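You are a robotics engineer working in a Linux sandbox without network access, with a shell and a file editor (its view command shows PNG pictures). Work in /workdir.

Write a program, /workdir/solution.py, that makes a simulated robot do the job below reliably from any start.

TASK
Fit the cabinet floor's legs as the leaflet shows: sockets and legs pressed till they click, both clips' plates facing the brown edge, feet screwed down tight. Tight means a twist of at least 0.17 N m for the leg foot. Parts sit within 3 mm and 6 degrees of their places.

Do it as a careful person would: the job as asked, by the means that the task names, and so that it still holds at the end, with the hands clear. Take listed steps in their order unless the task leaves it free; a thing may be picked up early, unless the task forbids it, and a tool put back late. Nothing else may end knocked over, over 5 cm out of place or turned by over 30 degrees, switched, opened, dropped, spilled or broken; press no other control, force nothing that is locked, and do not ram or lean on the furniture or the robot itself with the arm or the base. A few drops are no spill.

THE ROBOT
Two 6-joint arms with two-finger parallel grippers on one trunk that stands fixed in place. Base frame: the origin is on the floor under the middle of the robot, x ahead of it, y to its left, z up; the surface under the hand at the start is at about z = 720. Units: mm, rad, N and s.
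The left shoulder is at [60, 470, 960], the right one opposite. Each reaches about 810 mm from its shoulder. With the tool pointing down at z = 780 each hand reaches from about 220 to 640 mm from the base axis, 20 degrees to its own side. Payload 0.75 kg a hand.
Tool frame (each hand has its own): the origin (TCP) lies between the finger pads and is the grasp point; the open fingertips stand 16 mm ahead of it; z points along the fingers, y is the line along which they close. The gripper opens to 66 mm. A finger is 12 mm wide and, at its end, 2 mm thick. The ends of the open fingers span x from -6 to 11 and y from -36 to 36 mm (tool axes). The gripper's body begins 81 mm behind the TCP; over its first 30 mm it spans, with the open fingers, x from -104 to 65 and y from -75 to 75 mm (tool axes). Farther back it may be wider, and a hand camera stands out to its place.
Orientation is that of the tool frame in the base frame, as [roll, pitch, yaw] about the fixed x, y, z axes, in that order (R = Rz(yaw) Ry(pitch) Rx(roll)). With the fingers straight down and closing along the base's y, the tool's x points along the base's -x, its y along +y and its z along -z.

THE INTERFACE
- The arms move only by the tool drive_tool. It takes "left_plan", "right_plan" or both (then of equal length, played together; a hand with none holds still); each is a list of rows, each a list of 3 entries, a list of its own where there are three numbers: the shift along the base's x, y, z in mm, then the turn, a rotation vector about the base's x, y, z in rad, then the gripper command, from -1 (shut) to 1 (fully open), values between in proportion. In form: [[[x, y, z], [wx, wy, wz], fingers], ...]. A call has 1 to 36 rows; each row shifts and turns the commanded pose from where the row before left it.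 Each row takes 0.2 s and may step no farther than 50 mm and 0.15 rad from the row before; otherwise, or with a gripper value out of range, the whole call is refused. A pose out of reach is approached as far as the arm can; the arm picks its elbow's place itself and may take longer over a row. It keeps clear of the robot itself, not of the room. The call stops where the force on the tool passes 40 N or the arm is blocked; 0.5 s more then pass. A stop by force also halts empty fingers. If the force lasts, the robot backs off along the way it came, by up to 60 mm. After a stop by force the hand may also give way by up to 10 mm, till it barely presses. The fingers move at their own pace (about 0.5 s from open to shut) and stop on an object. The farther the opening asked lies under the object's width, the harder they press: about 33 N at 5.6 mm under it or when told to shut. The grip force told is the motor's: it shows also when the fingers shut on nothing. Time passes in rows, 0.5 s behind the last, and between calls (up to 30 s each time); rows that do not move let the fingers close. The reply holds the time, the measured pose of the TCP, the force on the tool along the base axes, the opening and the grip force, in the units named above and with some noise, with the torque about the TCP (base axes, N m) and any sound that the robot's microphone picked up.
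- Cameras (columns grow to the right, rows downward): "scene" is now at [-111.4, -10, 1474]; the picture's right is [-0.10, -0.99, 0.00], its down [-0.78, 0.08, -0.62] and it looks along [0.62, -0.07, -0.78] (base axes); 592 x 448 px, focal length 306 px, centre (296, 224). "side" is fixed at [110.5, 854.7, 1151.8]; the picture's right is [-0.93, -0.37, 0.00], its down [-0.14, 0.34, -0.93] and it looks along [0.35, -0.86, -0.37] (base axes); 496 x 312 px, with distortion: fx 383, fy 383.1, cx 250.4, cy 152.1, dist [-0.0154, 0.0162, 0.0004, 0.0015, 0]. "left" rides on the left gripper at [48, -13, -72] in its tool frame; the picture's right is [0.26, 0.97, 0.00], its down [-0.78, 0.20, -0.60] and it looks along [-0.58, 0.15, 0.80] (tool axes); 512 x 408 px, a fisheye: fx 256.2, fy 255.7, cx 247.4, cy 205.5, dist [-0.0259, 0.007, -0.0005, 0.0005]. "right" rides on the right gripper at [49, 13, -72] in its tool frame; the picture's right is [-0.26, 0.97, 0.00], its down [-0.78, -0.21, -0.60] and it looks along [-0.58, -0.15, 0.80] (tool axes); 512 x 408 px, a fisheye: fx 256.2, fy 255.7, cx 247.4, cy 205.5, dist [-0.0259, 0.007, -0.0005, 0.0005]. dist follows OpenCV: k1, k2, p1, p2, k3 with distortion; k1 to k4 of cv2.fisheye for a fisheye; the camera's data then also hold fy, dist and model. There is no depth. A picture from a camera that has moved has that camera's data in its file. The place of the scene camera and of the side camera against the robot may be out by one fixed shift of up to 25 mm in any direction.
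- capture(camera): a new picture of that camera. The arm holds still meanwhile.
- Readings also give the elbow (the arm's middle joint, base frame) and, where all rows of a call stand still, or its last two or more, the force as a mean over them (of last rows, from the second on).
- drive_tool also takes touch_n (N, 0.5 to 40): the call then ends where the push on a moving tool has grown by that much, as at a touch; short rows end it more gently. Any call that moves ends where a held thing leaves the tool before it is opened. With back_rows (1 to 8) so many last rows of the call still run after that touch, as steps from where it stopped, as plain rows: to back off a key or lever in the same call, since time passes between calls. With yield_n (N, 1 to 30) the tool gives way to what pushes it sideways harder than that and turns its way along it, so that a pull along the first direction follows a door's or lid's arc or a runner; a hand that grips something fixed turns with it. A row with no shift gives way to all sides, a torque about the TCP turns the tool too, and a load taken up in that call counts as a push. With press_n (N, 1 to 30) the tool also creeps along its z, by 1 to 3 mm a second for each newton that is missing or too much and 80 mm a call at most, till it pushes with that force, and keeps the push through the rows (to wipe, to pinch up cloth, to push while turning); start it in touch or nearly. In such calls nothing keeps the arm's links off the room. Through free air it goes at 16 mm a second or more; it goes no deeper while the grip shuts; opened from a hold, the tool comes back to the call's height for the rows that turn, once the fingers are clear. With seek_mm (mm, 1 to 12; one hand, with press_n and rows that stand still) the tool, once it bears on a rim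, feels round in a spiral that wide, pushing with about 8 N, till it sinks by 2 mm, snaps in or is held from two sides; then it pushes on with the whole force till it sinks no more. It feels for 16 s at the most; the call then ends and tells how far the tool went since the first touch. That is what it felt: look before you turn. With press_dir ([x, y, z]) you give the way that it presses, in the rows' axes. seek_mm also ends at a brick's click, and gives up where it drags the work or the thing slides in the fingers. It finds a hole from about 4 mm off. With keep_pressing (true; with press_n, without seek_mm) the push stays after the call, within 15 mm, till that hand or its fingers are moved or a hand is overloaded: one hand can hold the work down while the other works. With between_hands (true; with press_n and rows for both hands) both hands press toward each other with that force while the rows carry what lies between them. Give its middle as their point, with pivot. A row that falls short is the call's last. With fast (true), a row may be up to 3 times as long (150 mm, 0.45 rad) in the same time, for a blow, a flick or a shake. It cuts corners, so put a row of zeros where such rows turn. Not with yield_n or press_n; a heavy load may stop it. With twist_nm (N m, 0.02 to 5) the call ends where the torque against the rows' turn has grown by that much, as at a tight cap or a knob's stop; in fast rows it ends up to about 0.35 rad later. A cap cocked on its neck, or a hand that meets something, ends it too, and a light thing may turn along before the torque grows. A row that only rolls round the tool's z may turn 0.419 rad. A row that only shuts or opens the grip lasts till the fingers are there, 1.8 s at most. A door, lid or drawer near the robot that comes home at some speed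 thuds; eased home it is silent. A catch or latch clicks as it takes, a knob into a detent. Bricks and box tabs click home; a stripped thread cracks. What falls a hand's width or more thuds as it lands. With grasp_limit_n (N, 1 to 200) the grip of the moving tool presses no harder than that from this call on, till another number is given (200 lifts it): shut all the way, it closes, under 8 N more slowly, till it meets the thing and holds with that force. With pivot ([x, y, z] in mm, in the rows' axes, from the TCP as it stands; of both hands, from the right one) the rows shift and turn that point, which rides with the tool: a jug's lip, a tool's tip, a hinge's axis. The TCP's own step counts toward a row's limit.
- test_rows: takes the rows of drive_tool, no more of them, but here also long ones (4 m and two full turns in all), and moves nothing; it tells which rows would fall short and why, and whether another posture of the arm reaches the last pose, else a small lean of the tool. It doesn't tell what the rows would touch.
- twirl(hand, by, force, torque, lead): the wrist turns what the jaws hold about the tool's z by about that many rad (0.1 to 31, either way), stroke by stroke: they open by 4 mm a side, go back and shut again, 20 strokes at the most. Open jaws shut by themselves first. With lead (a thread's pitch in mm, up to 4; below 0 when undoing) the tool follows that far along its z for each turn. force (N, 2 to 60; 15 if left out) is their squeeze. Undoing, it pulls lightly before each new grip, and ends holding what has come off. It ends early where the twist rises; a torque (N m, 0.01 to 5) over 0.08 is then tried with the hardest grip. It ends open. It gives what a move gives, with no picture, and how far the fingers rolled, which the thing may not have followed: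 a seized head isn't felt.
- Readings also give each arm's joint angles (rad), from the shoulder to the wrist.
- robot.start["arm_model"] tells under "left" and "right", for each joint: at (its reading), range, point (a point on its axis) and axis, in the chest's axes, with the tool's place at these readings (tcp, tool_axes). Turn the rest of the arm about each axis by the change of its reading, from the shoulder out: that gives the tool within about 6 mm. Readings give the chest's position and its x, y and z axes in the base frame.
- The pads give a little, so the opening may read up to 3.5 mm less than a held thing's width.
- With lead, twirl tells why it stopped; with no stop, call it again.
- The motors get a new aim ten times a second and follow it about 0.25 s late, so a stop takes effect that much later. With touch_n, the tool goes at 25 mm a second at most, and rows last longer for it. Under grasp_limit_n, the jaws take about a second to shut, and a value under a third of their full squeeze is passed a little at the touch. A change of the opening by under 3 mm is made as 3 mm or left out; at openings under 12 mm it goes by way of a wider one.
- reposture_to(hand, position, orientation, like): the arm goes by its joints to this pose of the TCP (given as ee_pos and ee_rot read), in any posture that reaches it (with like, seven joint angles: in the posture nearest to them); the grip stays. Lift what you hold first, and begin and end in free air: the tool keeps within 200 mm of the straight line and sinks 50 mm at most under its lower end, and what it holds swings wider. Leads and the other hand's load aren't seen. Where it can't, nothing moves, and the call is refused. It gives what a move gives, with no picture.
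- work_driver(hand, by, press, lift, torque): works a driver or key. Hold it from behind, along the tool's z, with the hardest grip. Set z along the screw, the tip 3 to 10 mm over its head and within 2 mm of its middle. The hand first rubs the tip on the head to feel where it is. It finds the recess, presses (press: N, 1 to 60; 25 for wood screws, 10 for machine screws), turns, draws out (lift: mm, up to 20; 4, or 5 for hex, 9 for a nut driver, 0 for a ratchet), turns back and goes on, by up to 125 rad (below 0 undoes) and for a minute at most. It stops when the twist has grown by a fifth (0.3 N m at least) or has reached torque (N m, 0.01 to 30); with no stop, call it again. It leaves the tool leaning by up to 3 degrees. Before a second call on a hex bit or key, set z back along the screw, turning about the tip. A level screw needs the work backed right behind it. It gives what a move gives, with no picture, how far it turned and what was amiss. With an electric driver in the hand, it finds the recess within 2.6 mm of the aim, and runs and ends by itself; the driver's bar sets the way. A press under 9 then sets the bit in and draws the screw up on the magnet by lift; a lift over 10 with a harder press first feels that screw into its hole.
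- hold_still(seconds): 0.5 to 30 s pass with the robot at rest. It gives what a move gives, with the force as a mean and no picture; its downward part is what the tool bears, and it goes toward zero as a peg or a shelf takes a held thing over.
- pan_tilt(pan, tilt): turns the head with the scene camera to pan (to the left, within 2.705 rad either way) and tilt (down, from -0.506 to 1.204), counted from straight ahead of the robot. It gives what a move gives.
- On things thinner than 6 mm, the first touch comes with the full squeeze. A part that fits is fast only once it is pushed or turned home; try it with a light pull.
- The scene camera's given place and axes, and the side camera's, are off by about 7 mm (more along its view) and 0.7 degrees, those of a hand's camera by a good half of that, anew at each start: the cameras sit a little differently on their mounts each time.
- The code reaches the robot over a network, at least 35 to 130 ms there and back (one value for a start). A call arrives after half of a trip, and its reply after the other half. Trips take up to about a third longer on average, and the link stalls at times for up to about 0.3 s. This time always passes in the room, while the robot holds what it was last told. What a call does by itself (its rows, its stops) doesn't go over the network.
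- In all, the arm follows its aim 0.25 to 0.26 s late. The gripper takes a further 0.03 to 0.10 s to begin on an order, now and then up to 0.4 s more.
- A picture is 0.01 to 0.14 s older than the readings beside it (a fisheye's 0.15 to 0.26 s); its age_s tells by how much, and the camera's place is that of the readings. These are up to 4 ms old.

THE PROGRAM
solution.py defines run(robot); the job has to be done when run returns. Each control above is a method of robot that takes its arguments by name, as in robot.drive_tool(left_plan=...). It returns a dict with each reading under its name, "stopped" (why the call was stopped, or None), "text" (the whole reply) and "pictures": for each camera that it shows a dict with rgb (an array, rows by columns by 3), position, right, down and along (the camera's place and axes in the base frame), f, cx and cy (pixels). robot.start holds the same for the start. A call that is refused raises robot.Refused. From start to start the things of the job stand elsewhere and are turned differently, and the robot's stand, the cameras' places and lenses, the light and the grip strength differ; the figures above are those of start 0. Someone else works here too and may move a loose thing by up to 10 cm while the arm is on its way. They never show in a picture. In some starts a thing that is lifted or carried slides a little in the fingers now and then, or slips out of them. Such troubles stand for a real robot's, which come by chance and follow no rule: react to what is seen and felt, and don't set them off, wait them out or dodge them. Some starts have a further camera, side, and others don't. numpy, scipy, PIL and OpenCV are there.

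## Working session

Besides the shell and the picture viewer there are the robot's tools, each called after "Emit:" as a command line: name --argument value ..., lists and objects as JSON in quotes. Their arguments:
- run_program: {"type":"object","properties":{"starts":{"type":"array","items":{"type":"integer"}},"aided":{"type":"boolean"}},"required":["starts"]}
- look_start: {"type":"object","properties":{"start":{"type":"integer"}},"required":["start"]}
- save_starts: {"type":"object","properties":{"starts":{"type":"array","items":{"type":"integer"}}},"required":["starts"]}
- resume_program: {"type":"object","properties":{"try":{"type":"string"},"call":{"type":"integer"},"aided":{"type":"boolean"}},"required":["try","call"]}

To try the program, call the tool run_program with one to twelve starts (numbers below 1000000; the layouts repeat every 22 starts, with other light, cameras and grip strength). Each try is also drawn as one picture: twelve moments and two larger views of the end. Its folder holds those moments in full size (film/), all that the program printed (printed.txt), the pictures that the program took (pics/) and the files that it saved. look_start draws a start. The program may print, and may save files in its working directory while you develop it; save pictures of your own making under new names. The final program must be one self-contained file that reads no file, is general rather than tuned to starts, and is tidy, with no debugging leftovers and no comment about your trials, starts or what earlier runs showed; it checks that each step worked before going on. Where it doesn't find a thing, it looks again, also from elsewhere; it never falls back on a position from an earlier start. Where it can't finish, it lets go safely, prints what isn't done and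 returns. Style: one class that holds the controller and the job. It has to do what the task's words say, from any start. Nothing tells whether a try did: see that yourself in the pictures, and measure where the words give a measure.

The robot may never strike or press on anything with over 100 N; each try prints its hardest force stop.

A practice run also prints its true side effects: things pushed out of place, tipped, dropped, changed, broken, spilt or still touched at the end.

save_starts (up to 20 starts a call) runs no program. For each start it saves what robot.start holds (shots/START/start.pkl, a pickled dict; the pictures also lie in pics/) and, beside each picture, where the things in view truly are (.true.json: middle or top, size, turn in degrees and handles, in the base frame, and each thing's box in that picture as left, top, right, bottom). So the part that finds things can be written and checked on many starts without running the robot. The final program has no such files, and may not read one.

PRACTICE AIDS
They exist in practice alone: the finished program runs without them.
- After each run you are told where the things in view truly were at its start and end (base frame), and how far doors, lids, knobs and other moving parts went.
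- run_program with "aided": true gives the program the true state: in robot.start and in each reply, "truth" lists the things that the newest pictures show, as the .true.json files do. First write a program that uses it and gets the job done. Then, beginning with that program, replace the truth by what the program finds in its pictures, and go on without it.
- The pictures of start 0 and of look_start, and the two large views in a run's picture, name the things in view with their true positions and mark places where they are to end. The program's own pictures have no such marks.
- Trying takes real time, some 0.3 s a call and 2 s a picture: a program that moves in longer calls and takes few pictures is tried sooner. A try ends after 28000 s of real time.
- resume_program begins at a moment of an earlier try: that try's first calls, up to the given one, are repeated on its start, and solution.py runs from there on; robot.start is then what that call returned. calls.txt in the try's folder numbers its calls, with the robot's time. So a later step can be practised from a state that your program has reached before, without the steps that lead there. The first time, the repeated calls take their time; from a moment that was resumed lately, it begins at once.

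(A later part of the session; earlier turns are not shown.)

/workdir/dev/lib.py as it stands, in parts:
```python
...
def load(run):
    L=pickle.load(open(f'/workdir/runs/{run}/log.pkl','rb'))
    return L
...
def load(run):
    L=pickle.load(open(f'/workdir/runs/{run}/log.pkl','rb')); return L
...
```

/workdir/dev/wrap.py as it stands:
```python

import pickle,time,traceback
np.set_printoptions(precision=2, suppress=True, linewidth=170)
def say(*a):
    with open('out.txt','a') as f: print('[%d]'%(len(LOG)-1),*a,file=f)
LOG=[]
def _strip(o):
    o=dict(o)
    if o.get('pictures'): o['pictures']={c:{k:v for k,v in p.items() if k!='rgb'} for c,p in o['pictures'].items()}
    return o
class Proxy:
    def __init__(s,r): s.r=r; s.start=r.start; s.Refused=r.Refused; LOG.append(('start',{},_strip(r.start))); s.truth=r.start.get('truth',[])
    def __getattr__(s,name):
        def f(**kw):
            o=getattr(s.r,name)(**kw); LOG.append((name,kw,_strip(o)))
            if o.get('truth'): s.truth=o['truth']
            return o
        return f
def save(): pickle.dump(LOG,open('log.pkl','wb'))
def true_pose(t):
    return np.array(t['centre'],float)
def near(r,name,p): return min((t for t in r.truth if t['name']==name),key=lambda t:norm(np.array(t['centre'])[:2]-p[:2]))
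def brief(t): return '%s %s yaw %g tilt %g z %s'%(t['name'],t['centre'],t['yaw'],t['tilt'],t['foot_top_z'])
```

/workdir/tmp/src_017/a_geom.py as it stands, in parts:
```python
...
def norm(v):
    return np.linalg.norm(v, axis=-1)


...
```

```bash
cd /workdir && ls runs | tail -4 && python3 - <<'E'
import pickle,numpy as np
L=pickle.load(open('/workdir/runs/020_start1/log.pkl','rb'))
last=None
for i,(n,k,o) in enumerate(L[:66]):
    if i<11 or 'time_s' not in o: continue
    tr=o.get('truth',[]); fl=[t for t in tr if t['name']=='cabinet floor']; p=np.array(o['right_ee_pos'])
    s=min((t for t in tr if 'socket' in t['name']),key=lambda t:np.linalg.norm(np.array(t['centre'])-p))
    print(i,len(k.get('right_plan',[])),p,o['right_ft_force'],fl[0]['centre'][:2] if fl else '',fl[0]['yaw'] if fl else '','|',s['centre'],s['yaw'],s['tilt'])
E
```

```text
017_start1
018_start1
019_start1
020_start1
11 5 [395.5 -93.3 793.2] [1.2, 0.7, 0.5] [460.0, 40.0] -90.0 | [398.0, -100.0, 773.0] 90.0 0
13 14 [394.6 -94.5 786.7] [-1.4, 0.0, 0.6] [460.0, 40.0] -90.0 | [396.0, -101.0, 767.0] 90.0 1
14 14 [394.9 -93.  789.5] [1.2, 0.4, 1.1] [460.0, 40.0] -90.0 | [397.0, -99.0, 770.0] 90.0 1
15 14 [395.  -92.9 787.8] [0.7, 0.0, 0.6] [460.0, 40.0] -90.0 | [397.0, -100.0, 768.0] 90.0 0
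16 8 [394.9 -92.7 784.3] [-1.7, 0.1, 5.2] [460.0, 40.0] -90.0 | [397.0, -100.0, 764.0] 90.0 0
17 4 [394.7 -92.6 782.3] [-1.6, -1.4, 7.6] [460.0, 40.0] -90.0 | [397.0, -99.0, 763.0] 90.0 1
18 6 [391.6 -94.7 782.3] [1.9, 4.6, -4.3] [457.0, 37.0] -91.0 | [393.0, -102.0, 763.0] 89.0 1
19 14 [395.8 -93.6 787.7] [0.4, -0.1, 0.7] [456.0, 36.0] -91.0 | [398.0, -100.0, 768.0] 90.0 1
20 14 [395.7 -94.  788.7] [0.2, 1.2, 1.0] [456.0, 36.0] -91.0 | [398.0, -101.0, 769.0] 89.0 1
21 14 [394.  -92.7 788.4] [0.6, 0.7, 0.7] [456.0, 36.0] -91.0 | [396.0, -100.0, 769.0] 90.0 0
22 14 [394.6 -93.2 787.3] [-0.4, -0.8, 0.9] [456.0, 36.0] -91.0 | [396.0, -100.0, 768.0] 89.0 1
23 8 [394.2 -92.9 787.1] [-2.7, -1.7, 11.9] [456.0, 36.0] -91.0 | [396.0, -100.0, 768.0] 89.0 1
24 4 [394.6 -92.4 787.3] [-3.7, -3.9, 15.6] [456.0, 36.0] -91.0 | [396.0, -99.0, 768.0] 89.0 1
25 6 [391.1 -95.4 787. ] [-0.2, -0.3, -0.5] [456.0, 36.0] -91.0 | [393.0, -102.0, 767.0] 89.0 0
26 14 [396.3 -93.9 787.9] [-0.7, 1.2, 1.2] [456.0, 36.0] -91.0 | [398.0, -101.0, 768.0] 89.0 1
27 14 [394.4 -93.  787.5] [0.8, 0.8, 2.2] [456.0, 36.0] -91.0 | [396.0, -100.0, 768.0] 89.0 1
28 8 [394.2 -92.6 787.1] [-3.2, -3.7, 10.6] [456.0, 36.0] -91.0 | [396.0, -99.0, 768.0] 89.0 1
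29 4 [394.3 -92.5 787. ] [-4.9, -4.8, 14.7] [457.0, 36.0] -91.0 | [396.0, -99.0, 768.0] 89.0 1
30 6 [391.4 -95.  787. ] [0.3, 0.9, -1.5] [457.0, 36.0] -91.0 | [393.0, -102.0, 767.0] 88.0 1
31 14 [395.6 -92.9 787.5] [-0.2, 0.0, 0.9] [457.0, 36.0] -91.0 | [397.0, -100.0, 768.0] 89.0 1
32 14 [395.  -94.2 787.9] [0.3, -0.2, 0.4] [457.0, 36.0] -91.0 | [397.0, -101.0, 768.0] 88.0 1
33 14 [395.5 -92.8 788.1] [0.4, -0.2, -0.2] [457.0, 36.0] -91.0 | [397.0, -99.0, 769.0] 88.0 1
34 14 [394.1 -93.2 788. ] [-0.1, 0.0, 1.2] [457.0, 36.0] -91.0 | [396.0, -100.0, 768.0] 88.0 1
35 8 [393.8 -93.1 787. ] [-2.6, -4.4, 11.1] [457.0, 36.0] -91.0 | [396.0, -100.0, 768.0] 89.0 1
36 4 [394.  -92.2 786.8] [-3.7, -4.8, 15.8] [457.0, 36.0] -91.0 | [396.0, -99.0, 768.0] 88.0 1
37 6 [391.4 -95.2 787.1] [0.9, 0.4, -1.2] [457.0, 36.0] -91.0 | [393.0, -102.0, 768.0] 88.0 1
38 3 [396.4 -93.7 790.7] [-0.5, -0.5, -1.6] [457.0, 36.0] -91.0 | [398.0, -100.0, 771.0] 88.0 0
40 3 [389.6 -97.6 791.9] [1.4, 1.3, -1.1] [457.0, 36.0] -91.0 | [391.0, -104.0, 772.0] 87.0 0
42 14 [391.4 -93.1 790.9] [-0.1, 0.9, 0.4] [457.0, 36.0] -91.0 | [393.0, -100.0, 772.0] 87.0 1
43 14 [390.1 -95.6 788.9] [0.1, 1.4, 0.8] [457.0, 36.0] -91.0 | [392.0, -102.0, 770.0] 87.0 0
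44 8 [390.4 -95.3 785.5] [-0.1, -2.7, 6.5] [457.0, 36.0] -91.0 | [392.0, -102.0, 766.0] 88.0 1
45 4 [390.6 -95.8 782.7] [-0.5, -2.1, 6.5] [457.0, 36.0] -91.0 | [392.0, -103.0, 763.0] 89.0 1
46 6 [385.2 -97.3 782.4] [1.6, 2.3, -5.0] [453.0, 33.0] -92.0 | [387.0, -104.0, 763.0] 88.0 2
47 14 [391.4 -96.5 791.4] [0.5, 0.7, 1.4] [453.0, 33.0] -92.0 | [393.0, -103.0, 772.0] 87.0 2
48 14 [391.5 -98.2 788.5] [0.4, -0.2, 1.1] [453.0, 33.0] -92.0 | [393.0, -105.0, 769.0] 87.0 1
49 14 [391.3 -97.7 788.8] [0.8, 0.7, 0.9] [453.0, 33.0] -92.0 | [393.0, -104.0, 769.0] 87.0 1
50 8 [391.2 -96.8 787. ] [-2.2, -1.4, 10.3] [453.0, 33.0] -92.0 | [393.0, -104.0, 768.0] 87.0 1
51 4 [391.4 -96.2 786.8] [-3.9, -1.7, 17.6] [453.0, 33.0] -92.0 | [393.0, -103.0, 767.0] 87.0 0
52 6 [388.7 -99.  787. ] [0.5, 2.1, -0.2] [453.0, 33.0] -92.0 | [390.0, -106.0, 768.0] 87.0 1
53 14 [392.2 -95.5 791.4] [0.8, 1.3, 0.0] [453.0, 33.0] -92.0 | [394.0, -102.0, 772.0] 87.0 1
54 14 [390.8 -98.1 788.4] [0.4, 0.1, 0.8] [453.0, 33.0] -92.0 | [393.0, -105.0, 769.0] 87.0 1
55 8 [391.2 -97.3 786.8] [-2.9, -0.7, 11.3] [453.0, 33.0] -92.0 | [393.0, -104.0, 767.0] 87.0 0
56 4 [391.4 -97.  786.8] [-4.0, -3.0, 15.4] [453.0, 33.0] -92.0 | [393.0, -104.0, 767.0] 87.0 0
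57 6 [388.4 -99.6 787.3] [0.3, 0.6, 1.0] [453.0, 33.0] -92.0 | [390.0, -106.0, 768.0] 87.0 1
58 14 [391.7 -96.2 792.3] [0.5, 1.0, 0.6] [453.0, 33.0] -92.0 | [394.0, -103.0, 773.0] 87.0 1
59 14 [390.8 -96.6 787.6] [0.8, 0.0, 1.0] [453.0, 33.0] -92.0 | [392.0, -103.0, 768.0] 87.0 0
60 14 [390.1 -98.1 787.7] [-0.1, -0.5, 1.1] [453.0, 33.0] -92.0 | [392.0, -105.0, 768.0] 86.0 0
61 14 [391.4 -97.3 789.2] [0.3, 0.6, -0.3] [453.0, 33.0] -92.0 | [393.0, -104.0, 770.0] 86.0 0
62 14 [390.8 -97.6 788.5] [1.2, 0.2, 0.7] [453.0, 33.0] -92.0 | [392.0, -104.0, 769.0] 87.0 0
63 8 [390.7 -96.7 786.8] [-3.1, -2.9, 11.9] [453.0, 33.0] -92.0 | [392.0, -104.0, 767.0] 87.0 0
64 4 [391.  -95.9 787. ] [-4.0, -2.3, 15.8] [453.0, 33.0] -92.0 | [393.0, -103.0, 767.0] 87.0 0
65 6 [388.8 -98.6 787. ] [0.3, 1.5, 1.2] [453.0, 33.0] -92.0 | [390.0, -105.0, 768.0] 87.0 1
```

```bash
cd /workdir; ls; wc -l src/*; cat dev/mk.sh
```

```text
__pycache__
dev
pics
runs
shots
solution.py
src
start0
tmp
  156 src/a_geom.py
  303 src/b_vision.py
  289 src/c_parts.py
  350 src/d_control.py
   93 src/e_stock.py
  116 src/f_plan.py
  354 src/g_job.py
 1661 total
#!/bin/bash
# mk.sh experiment.py [state.pkl]
cd /workdir
cat src/[a-z]_*.py dev/wrap.py dev/xtra.py dev/$1 > solution.py
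if [ -n "$2" ]; then python3 -c "print('STATE=pickle.loads(%r)'%open('$2','rb').read())" >> solution.py; fi
python3 -m py_compile solution.py
```

```bash
cd /workdir; cat src/a_geom.py src/b_vision.py
```

```text
"""Fits a cabinet floor's legs: four sockets, four legs, two toe-kick clips and four feet.

Poses are 4 x 4 matrices in the base frame, lengths are in mm. A part's own frame has its z along
the part's axis, pointing up when the part is fitted.
"""
import heapq
from itertools import product
from types import SimpleNamespace as Record

import cv2
import numpy as np
from scipy.optimize import least_squares
from scipy.spatial.transform import Rotation

X, Y, Z = np.eye(3)
DEG = np.pi / 180
FLIP = np.diag([1., -1, -1, 1])


# ---------------------------------------------------------------- geometry

def unit(v):
    v = np.asarray(v, float)
    return v / (np.linalg.norm(v, axis=-1, keepdims=True) + 1e-12)


def norm(v):
    return np.linalg.norm(v, axis=-1)


def wrap(angle, period=2 * np.pi):
    return (angle + period / 2) % period - period / 2


def turn(vector):
    return cv2.Rodrigues(np.array(vector, float))[0]


def rotvec(matrix):
    return Rotation.from_matrix(matrix[:3, :3]).as_rotvec()


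def angle_between(a, b):
    return np.arccos(np.clip(unit(a) @ unit(b), -1, 1))


def swing(a, b):
    """The least rotation that takes direction a to direction b."""
    return turn(unit(np.cross(a, b) + 1e-9 * X) * angle_between(a, b))


def pose(position=(0, 0, 0), axes=np.eye(3)):
    T = np.eye(4)
    T[:3, :3], T[:3, 3] = axes, position
    return T


def inverse(T):
    return pose(-T[:3, 3] @ T[:3, :3], T[:3, :3].T)


def apply(T, points):
    return np.asarray(points, float) @ T[:3, :3].T + T[:3, 3]


def shifted(T, by):
    return pose(by) @ T


def spun(angle):
    return pose(axes=turn(angle * Z))


def nudged(T, step):
    """T shifted by step[:3] and turned about its own origin by step[3:], in the outer axes."""
    return pose(T[:3, 3] + step[:3], turn(step[3:]) @ T[:3, :3])


def difference(A, B):
    """The step that nudges B to A."""
    return np.r_[A[:3, 3] - B[:3, 3], rotvec(A[:3, :3] @ B[:3, :3].T)]


def heading_of(v):
    return np.arctan2(v[..., 1], v[..., 0])


def pointing(heading, lean):
    """Tool axes with the fingers leaning from straight down toward a heading, the camera below."""
    return turn(heading * Z) @ turn(-lean * Y) @ np.diag([-1., 1, -1])


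# ---------------------------------------------------------------- the arms

UPPER_ARM, FOREARM, HAND = np.array([60., 0, 300]), 300., 199.7
JOINT_LOW = np.array([-3.05, -1.815, 0.035, -3.05, -1.83, -3.05])
JOINT_HIGH = np.array([3.05, 1.22, 3.107, 3.05, 2.2, 3.05])
PLAY = np.array([0.14, 0.68, 0.32, 0.1, 0.2, 0.12]) * DEG
STIFFNESS = np.array([80., 300, 280, 42, 105, 40]) * 1e3
FLANGE = np.array([[0, 0, 1.], [0, 1, 0], [-1, 0, 0]])


def chain(shoulder, q):
    """The tool's pose, and a point on each joint's axis with its direction."""
    waist = turn(q[0] * Z)
    upper = waist @ turn(q[1] * Y)
    fore = upper @ turn((q[2] - np.pi / 2) * Y)
    rolled = fore @ turn(q[3] * X)
    hand = rolled @ turn(q[4] * Y) @ turn(q[5] * X)
    elbow = shoulder + upper @ UPPER_ARM
    wrist = elbow + fore[:, 0] * FOREARM
    points = np.array([shoulder, shoulder, elbow, wrist, wrist, wrist])
    axes = np.array([Z, upper[:, 1], upper[:, 1], fore[:, 0], rolled[:, 1], hand[:, 0]])
    return pose(wrist + hand[:, 0] * HAND, hand @ FLANGE), points, axes


def forward(shoulder, q):
    return chain(shoulder, q)[0]


def wrist_span(shoulder, T):
    return T[..., :3, 3] - HAND * T[..., :3, 2] - shoulder


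def solve(shoulder, T):
    """Joint angles, elbow up and wrist bent down, for a tool pose or an array of them."""
    wrist, upper = wrist_span(shoulder, T), norm(UPPER_ARM)
    span = np.clip(norm(wrist), 50, upper + FOREARM - 1e-6)
    crank = np.arctan2(UPPER_ARM[0], UPPER_ARM[2])
    at_shoulder = np.arccos((upper ** 2 + span ** 2 - FOREARM ** 2) / (2 * upper * span))
    at_elbow = np.arccos((upper ** 2 + FOREARM ** 2 - span ** 2) / (2 * upper * FOREARM))
    q0 = heading_of(wrist)
    q1 = np.arctan2(norm(wrist[..., :2]), wrist[..., 2]) - at_shoulder - crank
    q2 = np.pi - at_elbow + crank
    along = np.stack([np.cos(q0) * np.sin(q1 + q2), np.sin(q0) * np.sin(q1 + q2), np.cos(q1 + q2)], -1)
    sideways = np.stack([-np.sin(q0), np.cos(q0), 0 * q0], -1)
    M = np.stack([along, sideways, np.cross(along, sideways)], -2) @ T[..., :3, :3] @ FLANGE.T
    return np.stack([q0, q1, q2, np.arctan2(M[..., 1, 0], -M[..., 2, 0]), np.arccos(np.clip(M[..., 0, 0], -1, 1)),
                     np.arctan2(M[..., 0, 1], M[..., 0, 2])], -1)


def droop(shoulder, q):
    """How far the arm's weight bends each joint beyond its command."""
    T, points, _ = chain(shoulder, q)
    outward = np.array([np.cos(q[0]), np.sin(q[0]), 0])
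    elbow, wrist, hand = (np.array([points[2], points[3], points[3] + 85 * T[:3, 2]]) - shoulder) @ outward
    about_shoulder = 9.81 * (0.4 * elbow + 0.35 * (elbow + wrist) + 0.8 * hand)
    about_elbow = 9.81 * (0.35 * (wrist - elbow) + 0.8 * (hand - elbow))
    return np.array([0, about_shoulder / 370e3, about_elbow / 420e3, 0, 0, 0])


def bend(shoulder, q, force, at):
    """How far the commands must lead the joints for the tool to exert a force at a point."""
    _, points, axes = chain(shoulder, q)
    return (np.cross(at - points, force) * axes).sum(1) / STIFFNESS


# ---------------------------------------------------------------- shapes

def tube(radius, low, high, bore=0., at=(0, 0), gap=0.):
    """A round solid along z; gap is half the angle of a slot that opens toward +x."""
    return Record(radius=radius, low=low, high=high, bore=bore, centre=np.array([*at, 0.]), gap=gap)


def block(low, high):
    return Record(radius=0, low=np.array(low, float), high=np.array(high, float))


def first_hit(solids, origin, rays):
    """The distance along each ray to the solids, inf where it misses them."""
    nearest = np.full(len(rays), np.inf)
    rays = np.where(np.abs(rays) < 1e-9, 1e-9, rays)
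    for s in solids:
        if not s.radius:
            a, b = (s.low + 0.05 - origin) / rays, (s.high - 0.05 - origin) / rays
            enter, leave = np.minimum(a, b).max(1), np.maximum(a, b).min(1)
        else:
            o, d = (origin - s.centre)[..., :2], rays[:, :2]
            square = (d * d).sum(1)
            middle = -(d * o).sum(1) / square
            miss = (o * o).sum(-1) / square - middle ** 2
            half = np.sqrt(np.maximum((s.radius - 0.05) ** 2 / square - miss, 0))
            a, b = (s.low + 0.05 - origin[..., 2]) / rays[:, 2], (s.high - 0.05 - origin[..., 2]) / rays[:, 2]
            enter, leave = np.maximum(middle - half, np.minimum(a, b)), np.minimum(middle + half, np.maximum(a, b))
            if s.bore:
                half = np.sqrt(np.maximum((s.bore + 0.05) ** 2 / square - miss, 0))
                for _ in range(2):
                    at = o + d * enter[:, None]
                    in_slot = at[:, 0] > np.cos(s.gap) * norm(at)
                    through = (np.abs(np.maximum(enter, 0) - middle) < half) | (in_slot & (enter < middle - half))
                    enter = np.where(through, middle + half + 1e-6, np.where(in_slot, np.inf, enter))
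                    enter = np.minimum(enter, 1e6)
        nearest = np.where((enter < leave) & (enter > 0), np.minimum(nearest, enter), nearest)
    return nearest


def edge_points(solids, eye, spacing):
    """Points and tangents along all edges of the solids, with the round sides' limbs from the eye."""
    points, tangents = [], []

    def line(a, b):
        n = max(1, round(norm(b - a) / spacing))
        points.append(a + np.outer((np.arange(n) + 0.5) / n, b - a))
        tangents.append(np.tile(unit(b - a), (n, 1)))

    for s in solids:
        if not s.radius:
            for corner in np.ndindex(2, 2, 2):
                start = np.where(corner, s.high, s.low)
                for axis in np.flatnonzero(np.array(corner) == 0):
                    line(start, np.where(np.arange(3) == axis, s.high, start))
            continue
        for radius in filter(None, (s.radius, s.bore)):
            n = max(10, round(2 * (np.pi - s.gap) * radius / spacing))
            a = s.gap + (np.arange(n) + 0.5) / n * 2 * (np.pi - s.gap)
            for z in (s.low, s.high):
                points.append(s.centre + np.c_[radius * np.cos(a), radius * np.sin(a), np.full(n, z)])
                tangents.append(np.c_[-np.sin(a), np.cos(a), np.zeros(n)])
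            offset = (eye - s.centre)[:2]
            angles = [s.gap, -s.gap] if s.gap else []
            if norm(offset) > radius and (radius == s.radius or s.gap):
                limbs = wrap(heading_of(offset) + np.array([1, -1]) * np.arccos(radius / norm(offset)))
                angles += list(limbs[np.abs(limbs) > s.gap])
            for a in angles:
                foot = s.centre + radius * np.array([np.cos(a), np.sin(a), 0])
                line(foot + s.low * Z, foot + s.high * Z)
    return np.concatenate(points), np.concatenate(tangents)


def outline(shape, eye):
    """The edges seen from the eye: points, directions across them, and tints.

    Where an edge bounds the shape, the direction points away from it and the tint is the mix of colours
    that rises that way. Inner edges have no tint.
    """
    points, tangents = edge_points(shape.solids, eye, shape.spacing)
    rays = unit(points - eye)
    seen = first_hit(shape.solids, eye, rays) > norm(points - eye) - 0.8
    points, across = points[seen], unit(np.cross(tangents[seen], rays[seen]))
    plus, minus = (np.isinf(first_hit(shape.solids, eye, unit(points + 0.5 * s * across - eye))) for s in (1, -1))
    across[minus] *= -1
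    return points, across, np.outer(plus != minus, shape.tint)


# ---------------------------------------------------------------- pictures

def make_view(picture):
    axes = Rotation.from_matrix(np.column_stack([picture[k] for k in ('right', 'down', 'along')])).as_matrix()
    rgb = cv2.GaussianBlur(np.asarray(picture['rgb'], np.float32), (0, 0), 0.6)
    view = Record(rgb=rgb, T=pose(picture['position'], axes), fisheye=picture.get('model') == 'fisheye',
                  focal=np.array([picture['f'], picture.get('fy', picture['f'])]),
                  centre=np.array([picture['cx'], picture['cy']]), dist=picture.get('dist', [0, 0, 0, 0]),
                  clear=np.zeros(rgb.shape[:2], np.uint8))
    view.clear[3:-3, 3:-3] = 1
    if view.fisheye:
        rows, columns = np.indices(view.clear.shape)
        view.clear[np.hypot(columns - view.centre[0], rows - view.centre[1]) > 1.03 * view.focal[0]] = 0
    return view


def lens_gain(view, angle):
    return 1 + sum(k * angle ** (2 * i + 2) for i, k in enumerate(view.dist[:4]))


def project(view, points):
    local = (points - view.T[:3, 3]) @ view.T[:3, :3]
    off_axis = norm(local[..., :2]) + 1e-9
    if view.fisheye:
        angle = np.minimum(np.arctan2(off_axis, local[..., 2]), 1.5)
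        radius = angle * lens_gain(view, angle)
    else:
        radius = off_axis / np.maximum(local[..., 2], 1e-3)
    return local[..., :2] * (radius / off_axis)[..., None] * view.focal + view.centre


def rays_through(view, pixels):
    plane = (np.asarray(pixels, float) - view.centre) / view.focal
    radius = norm(plane) + 1e-9
    angle = radius if view.fisheye else np.arctan(radius)
    for _ in range(5 * view.fisheye):
        angle = radius / lens_gain(view, angle)
    local = np.concatenate([plane * (np.sin(angle) / radius)[..., None], np.cos(angle)[..., None]], -1)
    return local @ view.T[:3, :3].T


def on_level(view, pixels, z):
    rays = rays_through(view, pixels)
    return view.T[:3, 3] + rays * ((z - view.T[2, 3]) / np.minimum(rays[..., 2], -1e-3))[..., None]


def sample(image, pixels, method=cv2.INTER_LINEAR):
    grid = np.asarray(pixels, np.float32)
    if not grid.size:
        return np.zeros(grid.shape[:-1] + image.shape[2:], image.dtype)
    values = cv2.remap(image, grid.reshape(len(grid), -1, 2), None, method)
    return values.reshape(grid.shape[:-1] + image.shape[2:])


def is_clear(view, pixels):
    return sample(view.clear, pixels, cv2.INTER_NEAREST) > 0


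def find_edges(view, points, across, tints, reach):
    """Searches across each expected edge. Returns what the pose fit needs of those in plain view."""
    pixels = project(view, points)
    slopes = np.stack([(project(view, points + 0.1 * axis) - pixels) * 10 for axis in np.eye(3)], -1)
    along = np.einsum('nij,nj->ni', slopes, np.cross(across, unit(points - view.T[:3, 3])))
    normals = unit(along[:, ::-1] * [1, -1])
    normals *= np.sign(np.einsum('ni,nij,nj->n', normals, slopes, across))[:, None]
    shown = is_clear(view, pixels + 2 * normals) & is_clear(view, pixels - 2 * normals)
    points, pixels, slopes, normals, tints = (a[shown] for a in (points, pixels, slopes, normals, tints))
    bounding = tints.any(1)
    steps = np.arange(-reach - 1.5, reach + 1.6, 0.5)
    places = pixels[:, None] + steps[:, None] * normals[:, None]
    profile = sample(view.rgb, places)
    change = profile[:, 4:] - profile[:, :-4]
    rise = np.where(bounding[:, None], np.einsum('nsc,nc->ns', change, tints), np.abs(change.mean(2)))
    before, here, after, steps = rise[:, :-2], rise[:, 1:-1], rise[:, 2:], steps[3:-3]
    strength = np.maximum(here - 2, 0) / (np.abs(here) + np.where(bounding, 18, 8)[:, None])
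    strength *= (here >= before) & (here > after) & is_clear(view, places[:, 3:-3])
    best = np.arange(len(points)), (strength * np.exp(-0.7 * (steps / reach) ** 2)).argmax(1)
    curve = np.minimum(before[best] - 2 * here[best] + after[best], -1e-3)
    offsets = steps[best[1]] + 0.25 * np.clip((before[best] - after[best]) / curve, -1, 1)
    return Record(points=points, pixels=pixels, normals=normals, offsets=offsets, strength=strength[best],
                  bounding=bounding, slopes=np.einsum('ni,nij->nj', normals, slopes))


def fit_pose(views, shape, start, spread, reaches=(8, 5, 3, 2, 2), expected=None):
    """Refines a shape's pose by its edges in the views.

    spread says how far the pose may lie from the expected one: six deviations, or a covariance.
    The result holds the pose, its information matrix and the share of the edges that was found.
    """
    expected = start if expected is None else expected
    prior = np.diag(np.asarray(spread, float) ** -2) if np.ndim(spread) == 1 else np.linalg.inv(spread)
    T = start
    for reach in reaches:
        found = []
        for view in views:
            points, across, tints = shape.outline(shape, apply(inverse(T), view.T[:3, 3]))
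            found.append(find_edges(view, apply(T, points), across @ T[:3, :3].T, tints, reach))
        e = Record(**{key: np.concatenate([vars(f)[key] for f in found]) for key in vars(found[0])})
        jacobian = np.c_[e.slopes, np.cross(e.points - T[:3, 3], e.slopes)]
        trust = np.where(e.bounding, 1, 0.4)
        step, drift = np.zeros(6), difference(T, expected)
        for scale in np.linspace(reach, max(0.25 * reach, 0.5), 5):
            misfit = e.offsets - jacobian @ step
            weights = trust * e.strength / (1 + (misfit / scale) ** 2) ** 2 / max(scale, 0.7) ** 2
            information = jacobian.T @ (jacobian * weights[:, None])
            step = np.linalg.solve(information + prior, jacobian.T @ (weights * e.offsets) - prior @ drift)
        T = nudged(T, step)
    agrees = np.minimum(2 * e.strength, 1) * np.exp(-0.5 * (e.offsets - jacobian @ step) ** 2)
    return Record(T=T, information=information, edges=e, agrees=agrees, count=len(agrees),
                  score=(trust * agrees).sum() / (trust.sum() + 3))


# ---------------------------------------------------------------- the floor and the fingers

FLOOR_HALF, FLOOR_THICKNESS, BROWN_EDGE = np.array([112.25, 190.]), 18., 9.5
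HOLES = np.array([[x, y, 0] for x in (-68.35, 67.95) for y in (139.65, -139.65)])
PEG_OFFSET, HOLE_RADIUS = 16., 4.8
WHITE_TINT = (0.4, 0, -1.2)


def floor_outline(shape, eye):
    """The edges of the floor's white face, its holes and the parts fitted to it; the brown edge is toward -x."""
    points, tangents = edge_points([block([*-FLOOR_HALF, 0], [*FLOOR_HALF, 1e-3])], eye, 5)
    keep = (points[:, 2] == 0) & (tangents[:, 2] < 0.5)
    points, tangents = points[keep], tangents[keep]
    outward = np.abs(tangents[:, [1, 0, 2]]) * np.sign(points)
    white_side_shows = (((eye - points) * outward).sum(1) > 0) & (outward[:, 0] >= 0)
    points[white_side_shows, 2] = -FLOOR_THICKNESS
    a = np.arange(14) * np.pi / 7
    ring = np.c_[np.cos(a), np.sin(a), 0 * a]
    holes = [hole + side * PEG_OFFSET * Y + HOLE_RADIUS * ring for hole in HOLES for side in (1, -1)]
    points, outward = np.concatenate([points] + holes), np.concatenate([outward] + [-ring] * len(holes))
    across = unit(np.cross(np.cross(outward, Z), points - eye))
    across *= np.sign((across * outward).sum(1) + 1e-9)[:, None]
    pieces = [(points, across, np.tile(WHITE_TINT, (len(points), 1)))]
    for kind, T in shape.fitted:
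        points, across, tints = outline(kind, apply(inverse(T), eye))
        keep = tints.any(1) & (apply(T, points)[:, 2] > -0.5)
        keep[::2] &= norm(T[:3, 3] - eye) < 170
        pieces.append((apply(T, points[keep]), across[keep] @ T[:3, :3].T, tints[keep]))
    points, across, tints = (np.concatenate(a) for a in zip(*pieces))
    seen = np.ones(len(points), bool)
    for kind, T in shape.fitted:
        seen &= first_hit(kind.solids, apply(inverse(T), eye), unit(points - eye) @ T[:3, :3]) > norm(points - eye) - 1
    return points[seen], across[seen], tints[seen]


def floor_shape(fitted=()):
    return Record(outline=floor_outline, fitted=fitted)


def finger_outline(shape, eye):
    """The straight edges of both fingertips, in the tool's frame."""
    points, across = [], []
    for side in (1, -1):
        y, mirror = shape.opening / 2, np.array([1, side, 1])
        for a, b, outward, n in (((-0.9, y, 15.5), (8.9, y, 15.5), Z, 5),
                                 ((-0.9, y, 15.5), (-17.3, y + 4.6, -29.5), -X - Y, 16),
                                 ((8.9, y + 2.1, 15.5), (15.9, y + 17.3, -19.5), X + Y, 16)):
            a, b = a * mirror, b * mirror
            line = a + np.outer(np.linspace(0.12, 0.88, n), b - a)
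            normal = unit(np.cross(b - a, line - eye))
            points.append(line)
            across.append(normal * np.sign(normal @ (outward * mirror))[:, None])
    points = np.concatenate(points)
    return points, np.concatenate(across), np.tile((0.5, 0.5, 0), (len(points), 1))


def finger_hulls(opening, side):
    """Convex pieces that hide what one finger hides from the hand's camera, in the tool's frame."""
    tip = [(-1.4, -0.3, 16), (9.4, -0.3, 16), (9.4, 2.5, 16), (-1.4, 2.5, 16)]
    waist = [(-14.5, 3.3, -20), (16.4, -0.3, -20), (16.4, 18, -20)]
    root = [(-36, 9, -80), (22, -0.3, -80), (22, 30, -80)]
    boss = [(x, y, z) for y in (8, 33) for x, z in ((12, -23), (21, -30), (24, -40), (24, -80))]
    return [(np.array(piece) + opening / 2 * Y) * [1, side, 1] for piece in (tip + waist, waist + root, boss)]


def hide(view, corners):
    """Marks the picture of a convex body as not to be used."""
    between = corners[:, None, None] + np.linspace(0, 0.5, 4)[:, None] * (corners[None] - corners[:, None])[:, :, None]
    hull = cv2.convexHull(np.round(project(view, between.reshape(-1, 3))).astype(np.int32))
    cv2.fillConvexPoly(view.clear, hull, 0)


def whiteness(view):
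    """A map that is high on the floor's white face, whatever the camera's colour cast."""
    blueness = np.log((view.rgb[..., 2] + 8) / (view.rgb[..., 0] + 8))
    bright = view.rgb[..., 2] / np.percentile(view.rgb[..., 2][view.clear > 0], 97)
    white = np.median(blueness[(bright > 0.85) & (view.clear > 0)])
    return (np.clip(1.6 - (white - blueness) / 0.13, 0, 1) * np.clip(bright / 0.2 - 1.5, 0, 1)).astype(np.float32)


def white_of(view, floor):
    """The camera's colour cast, as the logarithm of the colour that it gives the floor's white face."""
    pixels = project(view, apply(floor, np.c_[np.argwhere(np.ones((11, 19))) * 20 - [100, 180], np.zeros(209)]))
    tones = np.log(sample(view.rgb, pixels[is_clear(view, pixels)]) + 8)
    return np.median(tones - tones[:, 1:2], 0)


def search_floor(view, around, extent, angles):
    """The floor's rough pose: where a white rectangle of its size best matches the picture."""
    cell, border = 4., 5
    half = np.round(FLOOR_HALF / cell).astype(int)
    template = np.pad(np.ones(2 * half + 1, np.float32), border, constant_values=-3)
    cells = half + border + int(extent / cell)
    grid = np.pad(np.moveaxis(np.indices(2 * cells + 1), 0, -1) - cells, ((0, 0), (0, 0), (0, 1))) * cell
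    white, best = (2 * whiteness(view) - 1) * view.clear, (-np.inf, None)
    for angle in angles:
        frame = around @ spun(angle)
        match = cv2.matchTemplate(sample(white, project(view, apply(frame, grid))), template, cv2.TM_CCORR)
        at = np.array(np.unravel_index(match.argmax(), match.shape))
        if match.max() > best[0]:
            best = match.max(), frame @ pose(grid[tuple(at + half + border)])
    return best[1]
```

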